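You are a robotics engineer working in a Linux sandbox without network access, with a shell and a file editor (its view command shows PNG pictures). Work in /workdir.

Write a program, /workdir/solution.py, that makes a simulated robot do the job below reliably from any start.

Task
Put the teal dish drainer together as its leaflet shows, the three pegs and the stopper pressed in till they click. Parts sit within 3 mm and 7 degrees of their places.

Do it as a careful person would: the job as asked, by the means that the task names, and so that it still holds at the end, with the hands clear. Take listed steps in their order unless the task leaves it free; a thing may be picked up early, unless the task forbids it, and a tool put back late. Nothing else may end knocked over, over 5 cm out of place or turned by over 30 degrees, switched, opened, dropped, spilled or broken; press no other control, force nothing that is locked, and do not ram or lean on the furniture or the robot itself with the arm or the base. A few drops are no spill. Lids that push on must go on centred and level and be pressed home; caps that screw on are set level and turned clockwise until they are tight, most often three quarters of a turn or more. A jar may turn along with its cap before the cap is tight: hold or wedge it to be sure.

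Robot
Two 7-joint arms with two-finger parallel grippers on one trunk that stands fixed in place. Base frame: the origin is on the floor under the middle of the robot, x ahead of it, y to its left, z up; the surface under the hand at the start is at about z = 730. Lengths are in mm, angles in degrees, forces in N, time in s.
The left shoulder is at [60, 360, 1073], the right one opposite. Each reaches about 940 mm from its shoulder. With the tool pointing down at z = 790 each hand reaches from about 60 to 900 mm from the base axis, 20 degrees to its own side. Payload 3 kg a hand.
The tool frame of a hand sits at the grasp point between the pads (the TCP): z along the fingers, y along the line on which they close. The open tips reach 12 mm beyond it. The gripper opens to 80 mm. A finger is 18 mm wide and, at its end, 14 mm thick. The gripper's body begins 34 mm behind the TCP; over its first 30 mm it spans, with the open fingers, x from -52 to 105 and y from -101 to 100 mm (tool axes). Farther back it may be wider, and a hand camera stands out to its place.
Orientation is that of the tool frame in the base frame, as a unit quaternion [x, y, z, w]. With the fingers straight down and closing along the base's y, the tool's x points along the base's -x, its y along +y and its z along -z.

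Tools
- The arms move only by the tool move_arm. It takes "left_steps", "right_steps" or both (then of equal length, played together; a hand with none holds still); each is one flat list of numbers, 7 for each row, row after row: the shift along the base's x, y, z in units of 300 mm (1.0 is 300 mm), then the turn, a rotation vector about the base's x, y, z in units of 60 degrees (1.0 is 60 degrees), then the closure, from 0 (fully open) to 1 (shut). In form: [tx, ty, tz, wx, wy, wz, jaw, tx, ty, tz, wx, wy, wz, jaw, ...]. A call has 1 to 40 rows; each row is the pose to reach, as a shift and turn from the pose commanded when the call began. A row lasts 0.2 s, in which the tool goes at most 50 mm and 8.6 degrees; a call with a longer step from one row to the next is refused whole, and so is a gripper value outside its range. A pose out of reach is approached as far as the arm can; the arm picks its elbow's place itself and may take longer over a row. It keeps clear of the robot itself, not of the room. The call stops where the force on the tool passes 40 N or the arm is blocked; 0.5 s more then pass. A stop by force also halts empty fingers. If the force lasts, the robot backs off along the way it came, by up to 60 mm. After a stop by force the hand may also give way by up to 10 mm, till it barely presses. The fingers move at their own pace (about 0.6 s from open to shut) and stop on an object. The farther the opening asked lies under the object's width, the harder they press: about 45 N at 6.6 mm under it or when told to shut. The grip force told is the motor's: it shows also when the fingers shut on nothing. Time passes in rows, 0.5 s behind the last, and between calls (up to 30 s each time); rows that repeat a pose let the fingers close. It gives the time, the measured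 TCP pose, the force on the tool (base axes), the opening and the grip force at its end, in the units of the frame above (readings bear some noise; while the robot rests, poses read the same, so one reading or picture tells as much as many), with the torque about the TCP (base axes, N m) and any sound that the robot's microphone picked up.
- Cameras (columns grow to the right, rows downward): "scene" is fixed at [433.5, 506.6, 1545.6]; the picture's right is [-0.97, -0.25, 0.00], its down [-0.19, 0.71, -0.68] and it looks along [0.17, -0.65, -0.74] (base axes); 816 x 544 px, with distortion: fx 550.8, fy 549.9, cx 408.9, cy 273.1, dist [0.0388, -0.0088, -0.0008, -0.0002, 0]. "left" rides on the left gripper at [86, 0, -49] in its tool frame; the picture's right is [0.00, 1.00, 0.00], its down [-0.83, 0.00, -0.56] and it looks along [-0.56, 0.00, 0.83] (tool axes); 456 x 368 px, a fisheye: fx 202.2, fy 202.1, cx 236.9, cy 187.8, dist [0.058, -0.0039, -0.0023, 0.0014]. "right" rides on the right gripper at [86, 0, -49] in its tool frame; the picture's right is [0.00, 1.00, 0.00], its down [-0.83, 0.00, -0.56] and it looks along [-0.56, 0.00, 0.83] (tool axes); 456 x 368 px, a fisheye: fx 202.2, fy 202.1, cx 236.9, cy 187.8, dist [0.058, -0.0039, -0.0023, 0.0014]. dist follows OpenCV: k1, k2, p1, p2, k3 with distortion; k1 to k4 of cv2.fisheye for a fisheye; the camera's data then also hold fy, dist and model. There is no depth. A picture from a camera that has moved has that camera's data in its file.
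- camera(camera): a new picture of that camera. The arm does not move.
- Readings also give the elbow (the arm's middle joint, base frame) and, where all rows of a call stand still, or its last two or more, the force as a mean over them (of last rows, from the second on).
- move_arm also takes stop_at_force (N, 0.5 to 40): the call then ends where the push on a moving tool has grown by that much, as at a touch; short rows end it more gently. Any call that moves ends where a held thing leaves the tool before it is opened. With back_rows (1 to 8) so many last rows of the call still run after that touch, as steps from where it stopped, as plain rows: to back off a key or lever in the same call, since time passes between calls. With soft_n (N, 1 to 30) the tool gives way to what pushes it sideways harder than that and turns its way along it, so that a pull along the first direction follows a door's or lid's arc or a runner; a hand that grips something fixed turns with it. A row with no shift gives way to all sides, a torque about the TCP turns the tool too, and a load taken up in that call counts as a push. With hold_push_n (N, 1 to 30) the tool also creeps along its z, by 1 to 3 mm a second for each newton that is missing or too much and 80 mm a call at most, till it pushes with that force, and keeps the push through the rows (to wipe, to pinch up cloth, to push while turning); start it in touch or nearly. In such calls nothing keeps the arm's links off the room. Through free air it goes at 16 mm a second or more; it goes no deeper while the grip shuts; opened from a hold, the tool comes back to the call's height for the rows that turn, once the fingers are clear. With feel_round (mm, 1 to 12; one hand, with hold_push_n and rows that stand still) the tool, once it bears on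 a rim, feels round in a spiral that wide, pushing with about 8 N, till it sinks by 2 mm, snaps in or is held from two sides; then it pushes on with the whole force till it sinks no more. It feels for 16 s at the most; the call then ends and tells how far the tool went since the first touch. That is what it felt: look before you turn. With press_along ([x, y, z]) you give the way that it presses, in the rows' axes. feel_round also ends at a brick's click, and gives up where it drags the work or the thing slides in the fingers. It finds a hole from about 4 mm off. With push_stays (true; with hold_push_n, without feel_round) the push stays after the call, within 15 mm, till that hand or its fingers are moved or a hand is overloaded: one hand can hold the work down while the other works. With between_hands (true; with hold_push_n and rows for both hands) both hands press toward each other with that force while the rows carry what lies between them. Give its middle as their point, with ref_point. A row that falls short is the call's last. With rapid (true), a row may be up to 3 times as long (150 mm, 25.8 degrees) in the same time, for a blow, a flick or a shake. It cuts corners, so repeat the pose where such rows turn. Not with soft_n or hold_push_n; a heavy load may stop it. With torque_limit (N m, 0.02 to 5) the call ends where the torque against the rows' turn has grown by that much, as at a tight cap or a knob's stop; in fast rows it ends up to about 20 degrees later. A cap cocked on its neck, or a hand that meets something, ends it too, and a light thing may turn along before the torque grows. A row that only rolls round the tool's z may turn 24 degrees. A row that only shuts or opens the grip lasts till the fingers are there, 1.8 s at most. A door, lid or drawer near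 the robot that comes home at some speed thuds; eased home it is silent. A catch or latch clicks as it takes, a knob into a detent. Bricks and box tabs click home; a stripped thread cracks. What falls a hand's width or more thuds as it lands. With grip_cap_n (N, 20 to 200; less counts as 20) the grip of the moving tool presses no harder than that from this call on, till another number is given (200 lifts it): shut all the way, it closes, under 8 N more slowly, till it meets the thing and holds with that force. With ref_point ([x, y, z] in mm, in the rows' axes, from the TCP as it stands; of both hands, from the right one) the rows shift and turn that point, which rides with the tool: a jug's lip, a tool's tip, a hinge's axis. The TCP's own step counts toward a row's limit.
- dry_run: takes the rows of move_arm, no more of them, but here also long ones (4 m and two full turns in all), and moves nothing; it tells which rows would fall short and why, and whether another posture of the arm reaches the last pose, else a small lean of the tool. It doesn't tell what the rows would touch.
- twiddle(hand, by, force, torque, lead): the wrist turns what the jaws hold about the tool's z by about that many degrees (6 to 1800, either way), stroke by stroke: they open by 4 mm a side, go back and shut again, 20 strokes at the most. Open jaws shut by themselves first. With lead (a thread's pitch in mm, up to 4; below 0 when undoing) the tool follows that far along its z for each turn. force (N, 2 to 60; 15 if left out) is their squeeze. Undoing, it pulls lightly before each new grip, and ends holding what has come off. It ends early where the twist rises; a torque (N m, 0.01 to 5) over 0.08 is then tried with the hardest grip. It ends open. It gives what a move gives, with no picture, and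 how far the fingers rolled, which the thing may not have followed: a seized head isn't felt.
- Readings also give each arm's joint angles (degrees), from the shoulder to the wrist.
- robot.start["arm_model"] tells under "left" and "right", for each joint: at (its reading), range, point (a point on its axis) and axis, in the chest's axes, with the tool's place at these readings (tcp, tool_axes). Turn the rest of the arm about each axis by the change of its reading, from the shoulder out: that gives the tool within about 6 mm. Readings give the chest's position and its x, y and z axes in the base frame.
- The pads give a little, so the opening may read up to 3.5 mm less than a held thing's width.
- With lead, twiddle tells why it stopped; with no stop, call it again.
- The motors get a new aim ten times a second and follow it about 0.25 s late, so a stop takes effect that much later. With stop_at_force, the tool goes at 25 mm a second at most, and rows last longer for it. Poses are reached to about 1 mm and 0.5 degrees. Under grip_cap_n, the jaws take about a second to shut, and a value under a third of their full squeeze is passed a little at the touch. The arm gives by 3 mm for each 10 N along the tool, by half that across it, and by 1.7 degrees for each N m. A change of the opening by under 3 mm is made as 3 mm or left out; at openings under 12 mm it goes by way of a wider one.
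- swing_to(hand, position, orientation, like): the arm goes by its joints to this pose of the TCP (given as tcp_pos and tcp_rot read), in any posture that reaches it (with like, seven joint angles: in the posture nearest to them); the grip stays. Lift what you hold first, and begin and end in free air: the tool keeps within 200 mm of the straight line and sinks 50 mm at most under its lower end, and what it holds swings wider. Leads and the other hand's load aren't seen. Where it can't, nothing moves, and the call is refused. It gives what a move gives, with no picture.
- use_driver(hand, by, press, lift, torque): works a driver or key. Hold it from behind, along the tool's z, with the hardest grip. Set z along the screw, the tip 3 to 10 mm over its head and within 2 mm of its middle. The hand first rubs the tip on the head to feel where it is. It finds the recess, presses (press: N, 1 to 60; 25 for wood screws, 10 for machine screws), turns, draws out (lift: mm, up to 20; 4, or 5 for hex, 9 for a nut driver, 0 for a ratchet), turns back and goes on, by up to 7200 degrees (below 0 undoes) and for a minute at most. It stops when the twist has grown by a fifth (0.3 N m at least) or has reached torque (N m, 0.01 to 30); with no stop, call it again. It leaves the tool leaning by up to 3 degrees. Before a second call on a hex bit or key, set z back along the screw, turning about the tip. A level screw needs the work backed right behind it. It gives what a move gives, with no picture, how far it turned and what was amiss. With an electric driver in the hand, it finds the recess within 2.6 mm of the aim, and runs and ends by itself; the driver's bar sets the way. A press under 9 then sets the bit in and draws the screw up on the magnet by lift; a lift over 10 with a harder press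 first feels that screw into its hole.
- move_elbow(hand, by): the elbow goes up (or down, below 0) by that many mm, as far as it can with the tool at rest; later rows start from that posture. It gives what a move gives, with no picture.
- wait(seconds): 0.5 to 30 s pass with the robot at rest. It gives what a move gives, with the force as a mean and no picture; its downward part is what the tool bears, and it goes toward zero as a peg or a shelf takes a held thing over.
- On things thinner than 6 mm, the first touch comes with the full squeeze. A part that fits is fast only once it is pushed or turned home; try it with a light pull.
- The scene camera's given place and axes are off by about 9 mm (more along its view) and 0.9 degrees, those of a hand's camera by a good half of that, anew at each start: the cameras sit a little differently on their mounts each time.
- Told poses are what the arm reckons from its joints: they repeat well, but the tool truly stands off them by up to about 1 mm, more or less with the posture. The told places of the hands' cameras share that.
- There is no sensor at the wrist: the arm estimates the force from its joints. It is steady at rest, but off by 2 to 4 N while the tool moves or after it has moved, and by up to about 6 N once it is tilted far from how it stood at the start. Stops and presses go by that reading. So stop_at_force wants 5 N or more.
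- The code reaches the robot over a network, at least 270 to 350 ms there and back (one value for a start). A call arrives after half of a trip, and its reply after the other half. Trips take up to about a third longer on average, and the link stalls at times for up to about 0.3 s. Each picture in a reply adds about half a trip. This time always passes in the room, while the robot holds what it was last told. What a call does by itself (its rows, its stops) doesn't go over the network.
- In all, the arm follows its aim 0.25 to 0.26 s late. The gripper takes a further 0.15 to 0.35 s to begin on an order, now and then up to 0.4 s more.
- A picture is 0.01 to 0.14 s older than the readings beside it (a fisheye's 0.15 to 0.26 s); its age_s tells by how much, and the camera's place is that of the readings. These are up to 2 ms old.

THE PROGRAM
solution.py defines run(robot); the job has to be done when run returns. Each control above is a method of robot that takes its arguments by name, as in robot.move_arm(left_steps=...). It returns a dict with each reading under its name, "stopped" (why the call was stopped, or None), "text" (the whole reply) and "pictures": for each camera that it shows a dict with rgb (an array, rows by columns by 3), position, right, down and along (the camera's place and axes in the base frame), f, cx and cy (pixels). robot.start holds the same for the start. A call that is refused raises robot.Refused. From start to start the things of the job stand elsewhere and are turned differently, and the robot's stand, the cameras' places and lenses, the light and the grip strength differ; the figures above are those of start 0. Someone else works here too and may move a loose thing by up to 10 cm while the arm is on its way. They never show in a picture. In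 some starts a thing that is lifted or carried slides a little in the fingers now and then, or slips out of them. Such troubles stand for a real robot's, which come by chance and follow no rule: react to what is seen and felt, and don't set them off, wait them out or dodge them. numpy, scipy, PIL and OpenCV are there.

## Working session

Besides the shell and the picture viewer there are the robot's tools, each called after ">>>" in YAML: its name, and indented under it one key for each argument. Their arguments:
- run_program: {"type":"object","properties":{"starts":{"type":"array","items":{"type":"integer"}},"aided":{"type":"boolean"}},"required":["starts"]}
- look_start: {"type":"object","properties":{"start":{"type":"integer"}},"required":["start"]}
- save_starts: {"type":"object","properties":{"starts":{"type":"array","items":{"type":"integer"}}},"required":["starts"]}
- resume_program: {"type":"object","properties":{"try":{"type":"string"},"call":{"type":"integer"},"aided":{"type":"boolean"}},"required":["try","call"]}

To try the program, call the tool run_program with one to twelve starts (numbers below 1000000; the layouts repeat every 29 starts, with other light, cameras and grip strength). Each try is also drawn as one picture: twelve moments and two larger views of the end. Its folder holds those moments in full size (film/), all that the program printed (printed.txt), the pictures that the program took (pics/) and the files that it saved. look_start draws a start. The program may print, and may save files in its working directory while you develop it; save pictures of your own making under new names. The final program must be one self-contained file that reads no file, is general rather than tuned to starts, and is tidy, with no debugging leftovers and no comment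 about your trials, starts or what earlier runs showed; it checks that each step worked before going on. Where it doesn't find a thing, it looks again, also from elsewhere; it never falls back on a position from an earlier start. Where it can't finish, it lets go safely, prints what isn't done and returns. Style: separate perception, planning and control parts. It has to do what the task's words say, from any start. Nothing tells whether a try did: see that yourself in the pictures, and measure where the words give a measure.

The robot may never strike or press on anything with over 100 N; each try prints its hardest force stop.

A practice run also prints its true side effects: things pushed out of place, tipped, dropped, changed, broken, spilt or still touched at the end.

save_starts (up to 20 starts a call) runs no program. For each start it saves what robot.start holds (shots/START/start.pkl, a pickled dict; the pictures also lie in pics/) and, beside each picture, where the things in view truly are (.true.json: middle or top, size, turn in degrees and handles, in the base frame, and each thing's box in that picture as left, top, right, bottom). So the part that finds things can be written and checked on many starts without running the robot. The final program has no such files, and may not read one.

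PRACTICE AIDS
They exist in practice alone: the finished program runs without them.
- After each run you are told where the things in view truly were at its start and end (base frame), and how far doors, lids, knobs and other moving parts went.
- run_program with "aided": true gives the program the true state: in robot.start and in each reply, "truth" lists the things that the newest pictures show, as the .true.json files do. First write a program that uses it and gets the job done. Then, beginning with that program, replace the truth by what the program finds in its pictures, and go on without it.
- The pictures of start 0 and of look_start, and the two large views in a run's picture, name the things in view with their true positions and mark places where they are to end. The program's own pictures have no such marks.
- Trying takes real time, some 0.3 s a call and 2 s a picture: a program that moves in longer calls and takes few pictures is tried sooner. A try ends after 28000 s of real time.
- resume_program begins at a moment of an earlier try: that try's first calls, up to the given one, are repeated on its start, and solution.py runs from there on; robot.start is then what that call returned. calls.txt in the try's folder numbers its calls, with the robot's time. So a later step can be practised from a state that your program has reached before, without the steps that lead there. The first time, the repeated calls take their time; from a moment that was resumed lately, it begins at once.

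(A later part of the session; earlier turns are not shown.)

```bash
cd /workdir && cat src/a_head.py src/b_models.py
```

```text
"""Assembles the teal dish drainer in the order of its leaflet.

The file has five parts: geometry, the models of the kit and the hand, perception (pictures to poses),
planning (poses to grasps and routes), and control (moves, and the job itself).
Lengths are in mm and poses are 4 x 4 matrices in the robot's base frame, unless a name says otherwise.
"""
import copy
import heapq
import itertools
from dataclasses import dataclass
from functools import cache, cached_property

import cv2
import numpy as np
from scipy import fft, ndimage
from scipy.spatial import ConvexHull
from scipy.spatial.transform import Rotation


# ======================================================================================================
# Geometry
# ======================================================================================================

UP = np.array([0.0, 0.0, 1.0])


def unit(vectors):
    vectors = np.asarray(vectors, float)
    return vectors / (np.linalg.norm(vectors, axis=-1, keepdims=True) + 1e-12)


def frame(position=(0, 0, 0), axes=np.eye(3)):
    pose = np.eye(4)
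    pose[:3, :3], pose[:3, 3] = axes, position
    return pose


def shift(x=0.0, y=0.0, z=0.0):
    return frame((x, y, z))


def turn(axis, degrees):
    """A turn about 'x', 'y', 'z' or a given direction."""
    axis = np.eye(3)["xyz".index(axis)] if isinstance(axis, str) else unit(axis)
    return frame(axes=cv2.Rodrigues(axis * np.radians(degrees))[0])


def level(x, y, z, yaw=0.0):
    return shift(x, y, z) @ turn("z", yaw)


def nudge(delta):
    """The pose for a small change: a shift, then a rotation vector in radians."""
    return frame(delta[:3], cv2.Rodrigues(np.array(delta[3:], float))[0])


def inverse(pose):
    return frame(-pose[:3, :3].T @ pose[:3, 3], pose[:3, :3].T)


def carry(pose, points):
    return np.asarray(points, float) @ pose[:3, :3].T + pose[:3, 3]


def yaw_of(pose):
    return np.degrees(np.arctan2(pose[1, 0], pose[0, 0]))


def tilt_of(pose):
    return np.degrees(np.arccos(np.clip(pose[2, 2], -1, 1)))


def level_under(pose, z):
    return level(pose[0, 3], pose[1, 3], z, yaw_of(pose))


def raised(pose, by):
    return shift(z=by) @ pose


def at_height(pose, z):
    return raised(pose, z - pose[2, 3])


def wrap(degrees, period=360):
    return (degrees + period / 2) % period - period / 2


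def rotation_between(start, goal):
    """The rotation vector, in degrees about the base's axes, that turns one pose into the other."""
    return Rotation.from_matrix(goal[:3, :3] @ start[:3, :3].T).as_rotvec(degrees=True)


def gap(a, b):
    return float(np.linalg.norm(a[:3, 3] - b[:3, 3]))


def grid(*axes):
    return np.stack(np.meshgrid(*axes, indexing="ij"), -1).reshape(-1, len(axes))


def box(xs, ys, zs):
    return grid(xs, ys, zs).astype(float)


def ring(radius, z, centre=(0, 0), count=32):
    angles = np.arange(count) * 2 * np.pi / count
    return np.column_stack([centre[0] + radius * np.cos(angles), centre[1] + radius * np.sin(angles),
                            np.full(count, float(z))])


def lathe(profile, centre=(0, 0), count=32):
    """Corners of a solid of revolution, from (radius, z) pairs."""
    return np.vstack([ring(radius, z, centre, count) for radius, z in profile])


def rounded_rectangle(half_x, half_y, radius, z):
    angles = np.radians(np.arange(0, 360, 90)[:, None] + np.linspace(0, 90, 5)).ravel()
    signs = np.repeat([[1, 1], [-1, 1], [-1, -1], [1, -1]], 5, axis=0)
    xy = signs * [half_x - radius, half_y - radius] + radius * np.column_stack([np.cos(angles), np.sin(angles)])
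    return np.column_stack([xy, np.full(len(xy), float(z))])


def plate(half_outline, thickness):
    """Corners of an upright plate, from the (x, z) outline of its right half."""
    return np.array([(side * x, face * thickness / 2, z)
                     for x, z in half_outline for side in (-1, 1) for face in (-1, 1)])


def along_line(corners, spacing):
    """Evenly spread points on a polyline, with the index of the stretch that each lies on."""
    ends = np.concatenate([[0], np.cumsum(np.linalg.norm(np.diff(corners, axis=0), axis=1))])
    count = max(1, round(ends[-1] / spacing))
    at = (np.arange(count) + 0.5) * ends[-1] / count
    points = np.column_stack([np.interp(at, ends, corners[:, k]) for k in range(3)])
    return points, np.searchsorted(ends, at) - 1


class Solid:
    """A convex solid."""

    def __init__(self, corners):
        self.hull = ConvexHull(corners)
        self.corners = self.hull.points[self.hull.vertices]
        self.planes = np.unique(self.hull.equations.round(5), axis=0)
        self.middle = (self.corners.min(0) + self.corners.max(0)) / 2
        self.radius = np.linalg.norm(self.corners - self.middle, axis=1).max()

    def at(self, pose):
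        moved = copy.copy(self)
        moved.corners, moved.middle = carry(pose, self.corners), carry(pose, self.middle)
        moved.planes = self.planes @ inverse(pose)
        return moved

    def span(self, places):
        """The heights of its underside and its top over each (x, y); the first is the greater beside it."""
        rise = self.planes[:, 2] + 1e-7
        heights = -(places @ self.planes[:, :2].T + self.planes[:, 3]) / rise
        return heights[:, rise < 0].max(1), heights[:, rise > 0].min(1)

    def edges(self):
        """Each edge as its two ends and the normals of the faces that meet there."""
        normals = self.hull.equations[:, :3]
        for face, (corners, neighbours) in enumerate(zip(self.hull.simplices, self.hull.neighbors)):
            for k, other in enumerate(neighbours):
                if other > face and normals[face] @ normals[other] < 0.99999:
                    start, end = self.hull.points[np.delete(corners, k)]
                    yield start, end, normals[face], normals[other]

    def skin(self, spacing):
        """Points all over the surface."""
        points = [self.corners]
        for a, b, c in self.hull.points[self.hull.simplices]:
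            count = int(np.linalg.norm([b - a, c - a, c - b], axis=1).max() / spacing * 2) + 2
            share = grid(*[np.linspace(0, 1, count)] * 2)
            points.append(a + share[share.sum(1) < 1.001] @ np.array([b - a, c - a]))
        points = np.vstack(points)
        points = points[np.argsort(-np.abs(points - self.middle).sum(1))]
        return points[np.unique(np.round(points / spacing), axis=0, return_index=True)[1]]

    def hides(self, eye, points, grow):
        """Which of the points lie in or behind the solid, grown by a margin, as seen from the eye."""
        rays = points - eye
        nearest = np.clip(rays @ (self.middle - eye) / (rays * rays).sum(1), 0, 1)
        close = np.linalg.norm(eye + nearest[:, None] * rays - self.middle, axis=1) < self.radius + 2 * abs(grow)
        outside = self.planes[:, :3] @ eye + self.planes[:, 3] - grow
        close &= outside.max() > 0
        if close.any():
            rate = rays[close] @ self.planes[:, :3].T + 1e-9
            share = -outside / rate
            close[close] = np.where(rate < 0, share, 0).max(1) < np.where(rate > 0, share, 1).min(1).clip(max=1)
        return close


class Shape:
    """A rigid thing as convex solids, with samples of the edges that a camera can pick out.

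    A sample is a row of point, tangent, the normals of the two faces that meet there, and a flag
    for creases; an edge that is no crease shows only where it forms the outline.
    """

    def __init__(self, spacing=4.0):
        self.spacing = spacing
        self.solids = []
        self.samples = np.zeros((0, 13))

    def solid(self, corners, edges=True):
        self.solids.append(Solid(corners))
        return self.contour(corners) if edges else self

    def contour(self, corners):
        """The edges of a convex solid, without its bulk."""
        owed = 0.0
        for start, end, first, second in Solid(corners).edges():
            crease = first @ second < 0.8
            length = np.linalg.norm(end - start)
            if crease and length < self.spacing:
                owed += length
                if owed < self.spacing:
                    continue
                owed -= self.spacing
            self._add(along_line(np.array([start, end]), self.spacing)[0], unit(end - start), first, second, crease)
        return self

    def mark(self, corners, wall=0, spacing=None, closed=True):
        """A level edge, counterclockwise. It shows from above (wall 0), or only where the wall that
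        belongs to it is seen: one that faces outward (1) or inward (-1)."""
        corners = np.vstack([corners, corners[:1]]) if closed else np.array(corners, float)
        points, stretch = along_line(corners, spacing or self.spacing)
        tangents = unit(np.diff(corners, axis=0))[stretch]
        facing = unit(wall * np.cross(tangents, UP) - 0.08 * UP) if wall else UP
        self._add(points, tangents, facing, facing, True)
        return self

    def rounded(self):
        """Lets none of its edges so far count as a crease."""
        self.samples[:, 12] = 0
        return self

    def join(self, other, pose):
        directions = (other.samples[:, 3:12].reshape(-1, 3) @ pose[:3, :3].T).reshape(-1, 9)
        moved = np.column_stack([carry(pose, other.samples[:, :3]), directions, other.samples[:, 12]])
        self.samples = np.vstack([self.samples, moved])
        self.solids += [solid.at(pose) for solid in other.solids]
        return self

    def at(self, pose):
        return Shape().join(self, pose)

    def _add(self, points, tangents, first, second, crease):
        columns = [np.broadcast_to(column, points.shape) for column in (points, tangents, first, second)]
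        self.samples = np.vstack([self.samples, np.column_stack(columns + [np.full(len(points), crease)])])

    @cached_property
    def corners(self):
        return np.vstack([solid.corners for solid in self.solids])

    @cached_property
    def skin(self):
        return np.vstack([solid.skin(5.0) for solid in self.solids])

    def section(self, places, z):
        """Which of the (x, y) lie inside it at this height."""
        spans = [solid.span(places) for solid in self.solids]
        return np.any([(low <= z) & (z <= high) for low, high in spans], axis=0)

    def touches(self, points, margin):
        return any((points @ solid.planes[:, :3].T + solid.planes[:, 3]).max(1).min() < margin for solid in self.solids)

    def hides(self, eye, points, grow):
        hidden = np.zeros(len(points), bool)
        for solid in self.solids:
            hidden |= solid.hides(eye, points, grow)
        return hidden

    def shown(self, eye):
        """The edge samples that can be seen from the eye."""
        sight = unit(eye - self.samples[:, :3])
        first, second = (sight * self.samples[:, 6:9]).sum(1), (sight * self.samples[:, 9:12]).sum(1)
        outline = (first > 0) != (second > 0)
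        samples = self.samples[outline | ((self.samples[:, 12] > 0) & (np.minimum(first, second) > 0.06))]
        lifted = samples[:, :3] + 0.4 * unit(samples[:, 6:9] + samples[:, 9:12])
        return samples[~self.hides(eye, lifted, -0.1)]


# ======================================================================================================
# Models of the kit and the hand. A part's frame lies in the middle of its underside, z up.
# ======================================================================================================

FLOOR = 7.5
RAIL_HEIGHT = 18.0
RAIL_HOLES = (-76, -56, -28, 0, 28, 56, 76)
RAIL_PLACES = ((-52, 72), (-52, -8))
SOCKETS = ((-112, -66), (-40, -66), (32, -66))
SOCKET_TOP = 20.7
DRAIN, DRAIN_TOP = (112, -74), 12.9
POT_PLACE, CUP_PLACE, FENCE_TOP = (100, -18), (100, 58), 14.4
FINGERTIP = 12.0
PINS = tuple((x + end, y) for x, y in RAIL_PLACES for end in (RAIL_HOLES[0], RAIL_HOLES[-1]))


def base_outline():
    return Shape(8).mark(rounded_rectangle(147.7, 102.8, 13.3, 20.1), wall=-1)


def base_shape():
    shape = base_outline().solid(box((-148, 148), (-103, 103), (0, FLOOR - 0.5)), edges=False)
    for side in (-1, 1):
        shape.solid(box((side * 145, side * 147.5), (-96, 96), (0, 19.7)), edges=False)
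        shape.solid(box((-141, 141), (side * 100, side * 102.5), (0, 19.7)), edges=False)
    for centre, bore, radius, top in [(at, 5.5, 10.7, SOCKET_TOP) for at in SOCKETS] + [(DRAIN, 8.6, 13.1, DRAIN_TOP)]:
        shape.solid(lathe([(radius - 0.6, FLOOR), (radius - 0.6, top - 0.5)], centre, 12), edges=False)
        shape.mark(ring(bore, top, centre), wall=-1 if centre == DRAIN else 0, spacing=2.2)
        shape.mark(ring(radius, top, centre), wall=1, spacing=3).mark(ring(radius, FLOOR, centre), wall=1, spacing=3)
    for z in (FLOOR, FENCE_TOP):
        shape.mark(ring(24.1, z, POT_PLACE), wall=-1, spacing=5).mark(ring(26.5, z, POT_PLACE), wall=1, spacing=5)
    for half, wall in ((30.1, -1), (32.8, 1)):
        for side in (-1, 1):
            fence = side * np.array([(13, -half), (half, -half), (half, half), (13, half)]) + CUP_PLACE
            shape.mark(np.column_stack([fence, np.full(4, FLOOR)]), wall=wall, spacing=5, closed=False)
    for pin in PINS:
        shape.solid(lathe([(2.2, FLOOR), (2.2, 17)], pin, 8), edges=False)
        shape.mark(ring(2.7, FLOOR, pin), wall=1, spacing=1.7)
    return shape


def rail_shape():
    shape = Shape(6).solid(box((-86, 86), (-10, 10), (0, RAIL_HEIGHT)))
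    for x in RAIL_HOLES:
        shape.mark(ring(3.4, RAIL_HEIGHT, (x, 0)), spacing=1.8)
    return shape


def divider_shape():
    arc = [(52 * np.cos(a), 35 + 48 * np.sin(a)) for a in np.linspace(0, np.pi / 2, 13)]
    shape = Shape(4).solid(plate([(52, 15)] + arc, 6))
    for x in (-40, 40):
        shape.solid(lathe([(2, 0), (3, 1.5), (3, 15)], (x, 0), 12))
    return shape


def peg_shape():
    dome = [(7 * np.cos(a), 85.3 + 9.7 * np.sin(a)) for a in np.radians([0, 25, 50, 75])]
    body, spigot = lathe([(6.2, 13), (7, 14)] + dome, count=24), lathe([(3.8, 0), (5, 1.5), (5, 13)], count=24)
    return Shape(3).solid(body).solid(spigot).rounded()


def stopper_shape():
    head, plug = lathe([(11, 7), (12, 8.2), (12, 16.8), (11, 18)]), lathe([(6.7, 0), (8, 1.3), (8, 7)])
    return Shape(2).solid(head).solid(plug).rounded()


def pot_shape():
    return Shape(3).solid(lathe([(23, 0.6), (23, 60)], count=48)).mark(ring(20, 60), spacing=3)


def rib_shape():
    """The two pairs of ribs in the cup that guide the partition."""
    shape = Shape(4)
    for x, y in grid((-1, 1), (-1, 1)):
        shape.solid(box((x * 21.5, x * 26), (y * 2, y * 4.4), (3, 79)))
    return shape


def cup_shape(ribs=()):
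    lip = [(27.5 + 1.4 * np.cos(a), 83.6 + 1.4 * np.sin(a)) for a in np.radians([0, 30, 60, 90])]
    rings = [rounded_rectangle(half, half, half - 24.2, z) for half, z in [(27.6, 0), (28.9, 1.3)] + lip]
    shape = Shape(4).contour(np.vstack(rings)).rounded().solid(box((-27, 27), (-27, 27), (1, 2.5)), edges=False)
    for quarter in range(4):
        shape.solid(carry(turn("z", 90 * quarter), box((26.7, 28.3), (-26, 26), (1, 84))), edges=False)
    shape.solids += ribs
    return shape.mark(rounded_rectangle(26.2, 26.2, 3.5, 84.8), spacing=2)


def partition_shape():
    return Shape(3).solid(plate([(22, 0), (25, 5), (25, 88), (15, 100)], 3))


def block_shape(half_x, half_y, height):
    return Shape(6).solid(box((-half_x, half_x), (-half_y, half_y), (0, height)))


def slotted_block_shape():
    shape = block_shape(33, 22, 6)
    for side in (-1, 1):
        shape.solid(box((-33, 33), (side * 2, side * 13.5), (6, 26)))
    return shape


def leaflet_shape():
    """The leaflet on its stand; its foot runs along x, and it leans back toward y."""
    return Shape(12).solid([(x, y, z) for x in (-210, 210) for y, z in ((0, 2.5), (140, 265), (188, 2.5))])


def leaflet_foot_shape():
    strip = Shape().solid(box((-210, 210), (0, 50), (0, 2.2)), edges=False)
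    return strip.mark([(-210, 0, 2), (210, 0, 2)], closed=False)


def hand_solids(opening):
    """Corners, in the tool frame, of the two fingers' solids and of the rest of the hand."""
    fingers = []
    for side in (-1, 1):
        def across(near, far):
            return side * (opening / 2 + near), side * (opening / 2 + far)
        fingers.append(box((-9, 9), across(0, 14), (-7, 11.5)))
        fingers.append(np.vstack([box((-9, 9), across(7, 14), (-7,)),
                                  box((-10.5, 10.5), across(11, 25.5), (-21, -36))]))
    rest = [np.vstack([box((-19, 19), (-97, 97), (-34,)), box((-23, 23), (-101, 101), (-42,)),
                       box((-31, 31), (-101, 101), (-112,))]),
            box((-53, -20), (-17, 17), (-83, -44)),
            np.array([(x, y, -z) for x, z in ((100, 48), (115, 69), (94, 84), (74, 61)) for y in (-17, 17)]),
            np.vstack([box((85,), (-6, 6), (-66, -79)), box((25,), (-6, 6), (-88, -101))]),
            lathe([(47, -104), (47, -260)], count=12),
            box((-40, 40), (-96, 96), (-162, -112))]
    return fingers, rest


@cache
def hand_shape(opening, own_view=False):
    """The hand; its own camera sees no more of it than the fingers and the palm."""
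    fingers, rest = hand_solids(opening)
    shape = Shape()
    for corners in fingers + (rest[:1] if own_view else rest):
        shape.solid(corners, edges=False)
    return shape


@dataclass(frozen=True)
class Handling:
    """How a part is gripped across its y axis and set in."""
    width: float
    heights: tuple              # of the grasp point over its underside, the best first
    openings: tuple             # to take it with, the best first
    release: float              # by how much the fingers open to let it go
    entry: float                # how far it sinks from the first touch to its seat
    offsets: tuple = (0,)       # of the grasp point along its x axis
    clicks: bool = False


@dataclass(frozen=True, eq=False)
class Kind:
    """A kind of thing."""
    name: str
    shape: Shape
    period: float               # the turn after which it looks the same; 0 if it is round
    cues: tuple = ()            # the picture layers and heights by which it is found on the table
    sure: float = 0.5           # the support from which it counts as found
    tint: str = None            # the picture layer in which it stands out
    handling: Handling = None
    pinches: tuple = ()         # where to take it if it has fallen over: x, z, the closing axis and the width
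    riders: tuple = ()          # the parts that come standing in it, with their places
    count: int = 1

    @property
    def height(self):
        return self.shape.corners[:, 2].max()

    @property
    def middle(self):
        return shift(z=self.height / 2)


STOPPER = Kind("stopper", stopper_shape(), 0, (("edges", 17), ("grey", 14)), 0.58, "grey",
               Handling(24, (21,), (44, 32), 4, 6.5, clicks=True),
               pinches=((0, 11, "x", 24), (0, 9, "z", 18)))
RAIL = Kind("rail", rail_shape(), 180, (("edges", RAIL_HEIGHT),), 0.6, count=2,
            handling=Handling(20, (15, 17.5), (38, 30, 25), 4, 11, offsets=(0, -20, 20, -40, 40, -60, 60)),
            pinches=((42, 9, "z", 18), (66, 9, "z", 18), (0, 9, "z", 18)))
DIVIDER = Kind("divider", divider_shape(), 180, tint="grey",
               handling=Handling(6, (72.5,), (24, 16), 7, 15),
               pinches=((40, 4, "x", 6), (0, 49, "z", 68), (40, 27, "y", 6), (0, 27, "y", 6)))
PEG = Kind("peg", peg_shape(), 0, tint="grey",
           handling=Handling(14, (72, 80, 88), (34, 24), 8, 14, clicks=True),
           pinches=((0, 42, "x", 14), (0, 24, "x", 14), (0, 60, "x", 14), (0, 77, "x", 14)))
POT = Kind("brush pot", pot_shape(), 0, (("edges", 60),), 0.5, "grey",
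           Handling(46, (44, 52, 60), (68, 56), 6, 7),
           pinches=((0, 14, "x", 46), (0, 45, "x", 46), (0, 30, "z", 60)))
CUP = Kind("cutlery cup", cup_shape(rib_shape().solids), 90, (("edges", 84.5),), 0.5, "grey",
           Handling(58, (68, 76, 84), (80, 68), 6, 7),
           pinches=((0, 30, "x", 58), (0, 14, "x", 58), (0, 65, "x", 58)))
PARTITION = Kind("partition", partition_shape(), 180, tint="orange",
                 handling=Handling(3, (80, 90), (24, 14), 10, 76),
                 pinches=((0, 40, "x", 50), (0, 18, "x", 50), (0, 72, "x", 50), (0, 18, "y", 3)))
DIVIDER_BLOCK = Kind("divider block", block_shape(58, 95, 22), 180, (("edges", 22), ("grey", 55)), 0.55,
                     riders=tuple((DIVIDER, shift(0, y, 7)) for y in range(-80, 81, 40)))
PEG_BLOCK = Kind("peg block", block_shape(62, 18, 20), 180, (("edges", 20), ("grey", 30), ("grey", 55)), 0.55,
                 riders=tuple((PEG, shift(x, 0, 6)) for x in (-45, 0, 45)))
SLOTTED_BLOCK = Kind("slotted block", slotted_block_shape(), 180, (("edges", 26), ("orange", 40), ("orange", 80)), 0.48,
                     riders=((PARTITION, shift(0, 0, 6)),))
BASE = Kind("base", base_shape(), 360, (("teal", 5),), 0.55)
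LEAFLET = Kind("leaflet", leaflet_shape(), 360, (("edges", 2), ("grey", 2)), 0.45, "grey")
LOOSE_KINDS = (CUP, POT, DIVIDER_BLOCK, SLOTTED_BLOCK, RAIL, PEG_BLOCK, STOPPER)
BASE_OUTLINE, PLAIN_CUP, RIBS = base_outline(), cup_shape(), rib_shape()

# The leaflet's steps in their order: the part, what it goes into, and its seats there.
STEPS = (
    (STOPPER, BASE, [shift(*DRAIN, 6.5)]),
    (RAIL, BASE, [shift(*at, FLOOR) for at in RAIL_PLACES]),
    (DIVIDER, BASE, [level(*np.mean(RAIL_PLACES, 0) + (x, 0), FLOOR + 3, 90) for x in RAIL_HOLES[1:-1]]),
    (PEG, BASE, [shift(*at, SOCKET_TOP - 14) for at in SOCKETS]),
    (POT, BASE, [shift(*POT_PLACE, FLOOR)]),
    (CUP, BASE, [shift(*CUP_PLACE, FLOOR)]),
    (PARTITION, CUP, [shift(0, 0, 3)]),
)
```

```bash
cd /workdir && cat src/c_vision.py
```

```text
# ======================================================================================================
# Perception: cameras, and fitting a shape's edges to pictures
# ======================================================================================================

LENS_CIRCLE = np.radians(60)
EDGE_NOISE = 0.7
WEAKEST_EDGE = 0.025


class Estimate:
    """A pose, with how far it may be off along and about its own axes (mm and degrees)."""

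    def __init__(self, pose, shifts=(0, 0, 0), turns=(0, 0, 0)):
        self.pose = pose.copy()
        self.spread = np.concatenate([np.broadcast_to(shifts, 3), np.radians(np.broadcast_to(turns, 3))]) + 1e-7
        self.moved = np.zeros(6)

    def move(self, delta):
        self.pose = self.pose @ nudge(delta)
        self.moved += delta

    def fix(self):
        self.spread[:], self.moved[:] = 1e-7, 0


def hidden(eye, points, bodies, grow):
    """Which of the points lie in or behind one of the (shape, pose) bodies, as seen from the eye."""
    result = np.zeros(len(points), bool)
    for shape, pose in bodies:
        back = inverse(pose)
        result |= shape.hides(carry(back, eye), carry(back, points), grow)
    return result


class View:
    """A picture from a hand's camera. Its true place is the told one, corrected by the camera's mount
    and by the slack of the arm's own reckoning."""

    def __init__(self, picture, mount, hands):
        self.picture, self.mount, self.hands = picture, mount, hands
        axes = np.column_stack([picture[name] for name in ("right", "down", "along")])
        self.told = frame(picture["position"], Rotation.from_matrix(axes).as_matrix())
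        self.slack = Estimate(np.eye(4))
        self.rgb = cv2.GaussianBlur(picture["rgb"].astype(np.float32), (0, 0), 0.7)

    @property
    def pose(self):
        return self.told @ self.mount.pose @ self.slack.pose

    @property
    def eye(self):
        return self.pose[:3, 3]

    def pixels(self, local):
        """Where points, given in the camera's frame, appear."""
        data = self.picture
        off_axis = np.hypot(local[..., 0], local[..., 1]) + 1e-9
        angle = np.arctan2(off_axis, local[..., 2])
        scale = angle * np.polyval([*data["dist"][::-1], 1], angle ** 2) / off_axis
        return local[..., :2] * scale[..., None] * [data["f"], data["fy"]] + [data["cx"], data["cy"]]

    def project(self, points):
        return self.pixels(carry(inverse(self.pose), points))

    def sees(self, points, blockers=(), hand_margin=1.5):
        """Which points are in the picture and hidden neither by a hand nor by a (shape, pose) blocker."""
        local = carry(inverse(self.pose), points)
        at = self.pixels(local)
        height, width = self.rgb.shape[:2]
        seen = (unit(local)[:, 2] > np.cos(LENS_CIRCLE)) & (at > 3).all(1) & (at < [width - 4, height - 4]).all(1)
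        for bodies, grow in ((self.hands, hand_margin), (blockers, 0.7)):
            seen[seen] = ~hidden(self.eye, points[seen], bodies, grow)
        return seen

    @cached_property
    def teal(self):
        red, green, blue = np.moveaxis(self.rgb, -1, 0)
        return np.clip((np.minimum(green, blue * 1.2) - red) / (green + 15) * 4, 0, 1)

    @cached_property
    def warmth(self):
        """How much redder each pixel is than the wood of the table."""
        warmth = np.log((self.rgb[..., 0] + 6) / (self.rgb[..., 2] + 6))
        return warmth - np.median(np.append(warmth[(warmth > 0.35) & (warmth < 1)], np.float32(0.6)))

    @cached_property
    def grey(self):
        return np.clip((-0.12 - self.warmth) / 0.14, 0, 1) * (1 - self.teal)

    @cached_property
    def orange(self):
        return np.clip((self.warmth - 0.15) / 0.25, 0, 1)

    @cached_property
    def foreign(self):
        return np.maximum(self.grey + self.teal, self.orange)

    @cached_property
    def slopes(self):
        """Products of the colour's slopes along rows and columns, relative to the brightness."""
        smooth = cv2.GaussianBlur(self.rgb, (0, 0), 0.8)
        scale = 8 * (cv2.GaussianBlur(smooth, (0, 0), 3).mean(2, keepdims=True) + 20)
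        dx, dy = cv2.Sobel(smooth, -1, 1, 0) / scale, cv2.Sobel(smooth, -1, 0, 1) / scale
        return np.dstack([(dx * dx).sum(2), 2 * (dx * dy).sum(2), (dy * dy).sum(2)])


def look_up(image, at, method=cv2.INTER_LINEAR):
    """The image's values at an array of pixel places (rows by columns by 2)."""
    return cv2.remap(image, at.astype(np.float32), None, method, borderMode=cv2.BORDER_REPLICATE)


class Sighting:
    """One shape in one view. Its pose is `place`, in the frame `carrier` if a hand holds it."""

    def __init__(self, view, shape, place, blockers=(), carrier=np.eye(4), hand_margin=1.5):
        self.view, self.shape, self.place = view, shape, place
        self.blockers, self.carrier, self.hand_margin = blockers, carrier, hand_margin
        self.select()

    @property
    def to_camera(self):
        return inverse(self.view.pose) @ self.carrier @ self.place.pose

    def select(self):
        pose = self.carrier @ self.place.pose
        samples = self.shape.shown(carry(inverse(pose), self.view.eye))
        samples = samples[self.view.sees(carry(pose, samples[:, :3]), self.blockers, self.hand_margin)]
        self.points, self.tangents = samples[:, :3], samples[:, 3:6]

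    def project(self):
        """The samples' pixels and edge normals, and how the pixels move with the camera and the shape."""
        relative = self.to_camera
        local = carry(relative, self.points)
        at = self.view.pixels(local)
        slope = (self.view.pixels(local[:, None] + 0.01 * np.eye(3)) - at[:, None]).transpose(0, 2, 1) / 0.01
        own_slope = slope @ relative[:3, :3]
        tangent = unit(np.einsum("nik,nk->ni", own_slope, self.tangents))
        by_camera = -np.concatenate([slope, np.cross(local[:, None], slope)], 2)
        by_shape = np.concatenate([own_slope, np.cross(self.points[:, None], own_slope)], 2)
        return at, tangent[:, ::-1] * [1, -1], by_camera, by_shape

    def match(self, reach, layer="rgb"):
        """Finds, within `reach` pixels across each sample, the edge that the picture shows."""
        at, self.normals = self.project()[:2]
        steps = np.arange(-reach - 1, reach + 1.01, 0.5)
        line = at[:, None] + steps[:, None] * self.normals[:, None]
        aside = self.normals[:, None, ::-1] * [0.7, -0.7]
        image = getattr(self.view, layer)
        colour = sum(look_up(image, line + k * aside, cv2.INTER_CUBIC) for k in (-1, 0, 1)) / 3
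        if layer == "rgb":
            rise = np.linalg.norm(colour[:, 2:] - colour[:, :-2], axis=2) / (colour.mean((1, 2)) + 20)[:, None]
        else:
            rise = np.abs(colour[:, 2:] - colour[:, :-2])
        before, here, after, steps = rise[:, :-2], rise[:, 1:-1], rise[:, 2:], steps[2:-2]
        merit = here * (here >= after) * (here > before) * np.exp(-(steps / reach) ** 2)
        best = np.arange(len(at)), merit.argmax(1)
        bend = np.minimum(before[best] - 2 * here[best] + after[best], -1e-9)
        self.offsets = steps[best[1]] + 0.25 * np.clip((before[best] - after[best]) / bend, -1, 1)
        self.found = at + self.offsets[:, None] * self.normals
        strength = here[best] * (merit[best] > 0)
        self.weights = np.clip(strength / WEAKEST_EDGE - 1, 0, 3) / 3


def fit(sightings, reaches=(3, 2, 1.5), layer="rgb"):
    """Moves the shapes, mounts and slacks, each within its spread, till the edges lie on the pictures'."""
    unknowns = list({id(e): e for s in sightings for e in (s.place, s.view.mount, s.view.slack)}.values())
    span = {id(e): slice(6 * k, 6 * k + 6) for k, e in enumerate(unknowns)}
    spread = np.concatenate([e.spread for e in unknowns])
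    for reach in reaches:
        for sighting in sightings:
            sighting.select()
        active = [s for s in sightings if len(s.points)]
        for sighting in active:
            sighting.match(reach, layer)
        for tolerance in (0.5 * reach, 0.3 * reach, 0.3 * reach):
            normal = np.eye(len(spread))
            pull = -np.concatenate([e.moved for e in unknowns]) / spread
            for s in active:
                at, _, by_camera, by_shape = s.project()
                miss = ((s.found - at) * s.normals).sum(1)
                weight = s.weights / (1 + (miss / tolerance) ** 2) / max(EDGE_NOISE, tolerance) ** 2
                columns = np.r_[span[id(s.place)], span[id(s.view.mount)], span[id(s.view.slack)]]
                rows = np.einsum("ni,nik->nk", s.normals, np.concatenate([by_shape, by_camera, by_camera], 2))
                rows = rows * spread[columns]
                normal[np.ix_(columns, columns)] += rows.T @ (rows * weight[:, None])
                pull[columns] += rows.T @ (weight * miss)
            delta = np.linalg.solve(normal, pull) * spread
            for estimate in unknowns:
                estimate.move(delta[span[id(estimate)]])
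    return support(sightings)


def support(sightings):
    """The share of the shapes' edges that the pictures bear out."""
    shares = []
    for sighting in sightings:
        if len(sighting.points):
            sighting.match(2.5)
            shares.append(np.sqrt(sighting.weights) * np.exp(-(sighting.offsets / 1.0) ** 2))
    shares = np.concatenate(shares + [np.zeros(8)])
    return float(shares.mean())


def search(sightings, deltas):
    """Moves the sightings' common shape by the one of the small changes that brings most edges to bear."""
    turns = Rotation.from_rotvec(deltas[:, 3:]).as_matrix()
    every = slice(None, None, max(1, sum(len(s.points) for s in sightings) // 400))
    merit = np.zeros(len(deltas))
    for sighting in (s for s in sightings if len(s.points)):
        normals = sighting.project()[1][every]
        across = np.column_stack([normals[:, 0] ** 2, normals.prod(1), normals[:, 1] ** 2])
        for batch in np.array_split(np.arange(len(deltas)), len(deltas) // 400 + 1):
            points = sighting.points[every] @ turns[batch].transpose(0, 2, 1) + deltas[batch, None, :3]
            slopes = look_up(sighting.view.slopes, sighting.view.pixels(carry(sighting.to_camera, points)))
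            strength = np.sqrt(np.maximum(2 * (slopes * across).sum(2) - slopes[..., 0] - slopes[..., 2], 0))
            merit[batch] += (strength / (strength + 0.06)).sum(1)
    sightings[0].place.move(deltas[merit.argmax()])


def changes(**ranges):
    """All combinations of small changes; each of x, y, z, rx, ry, rz is given as (limit, steps to either side)."""
    axes = []
    for name in ("x", "y", "z", "rx", "ry", "rz"):
        limit, steps = ranges.get(name, (0, 0))
        values = np.unique(np.linspace(-limit, limit, 2 * steps + 1))
        axes.append(np.radians(values) if name[0] == "r" else values)
    return grid(*axes)
```

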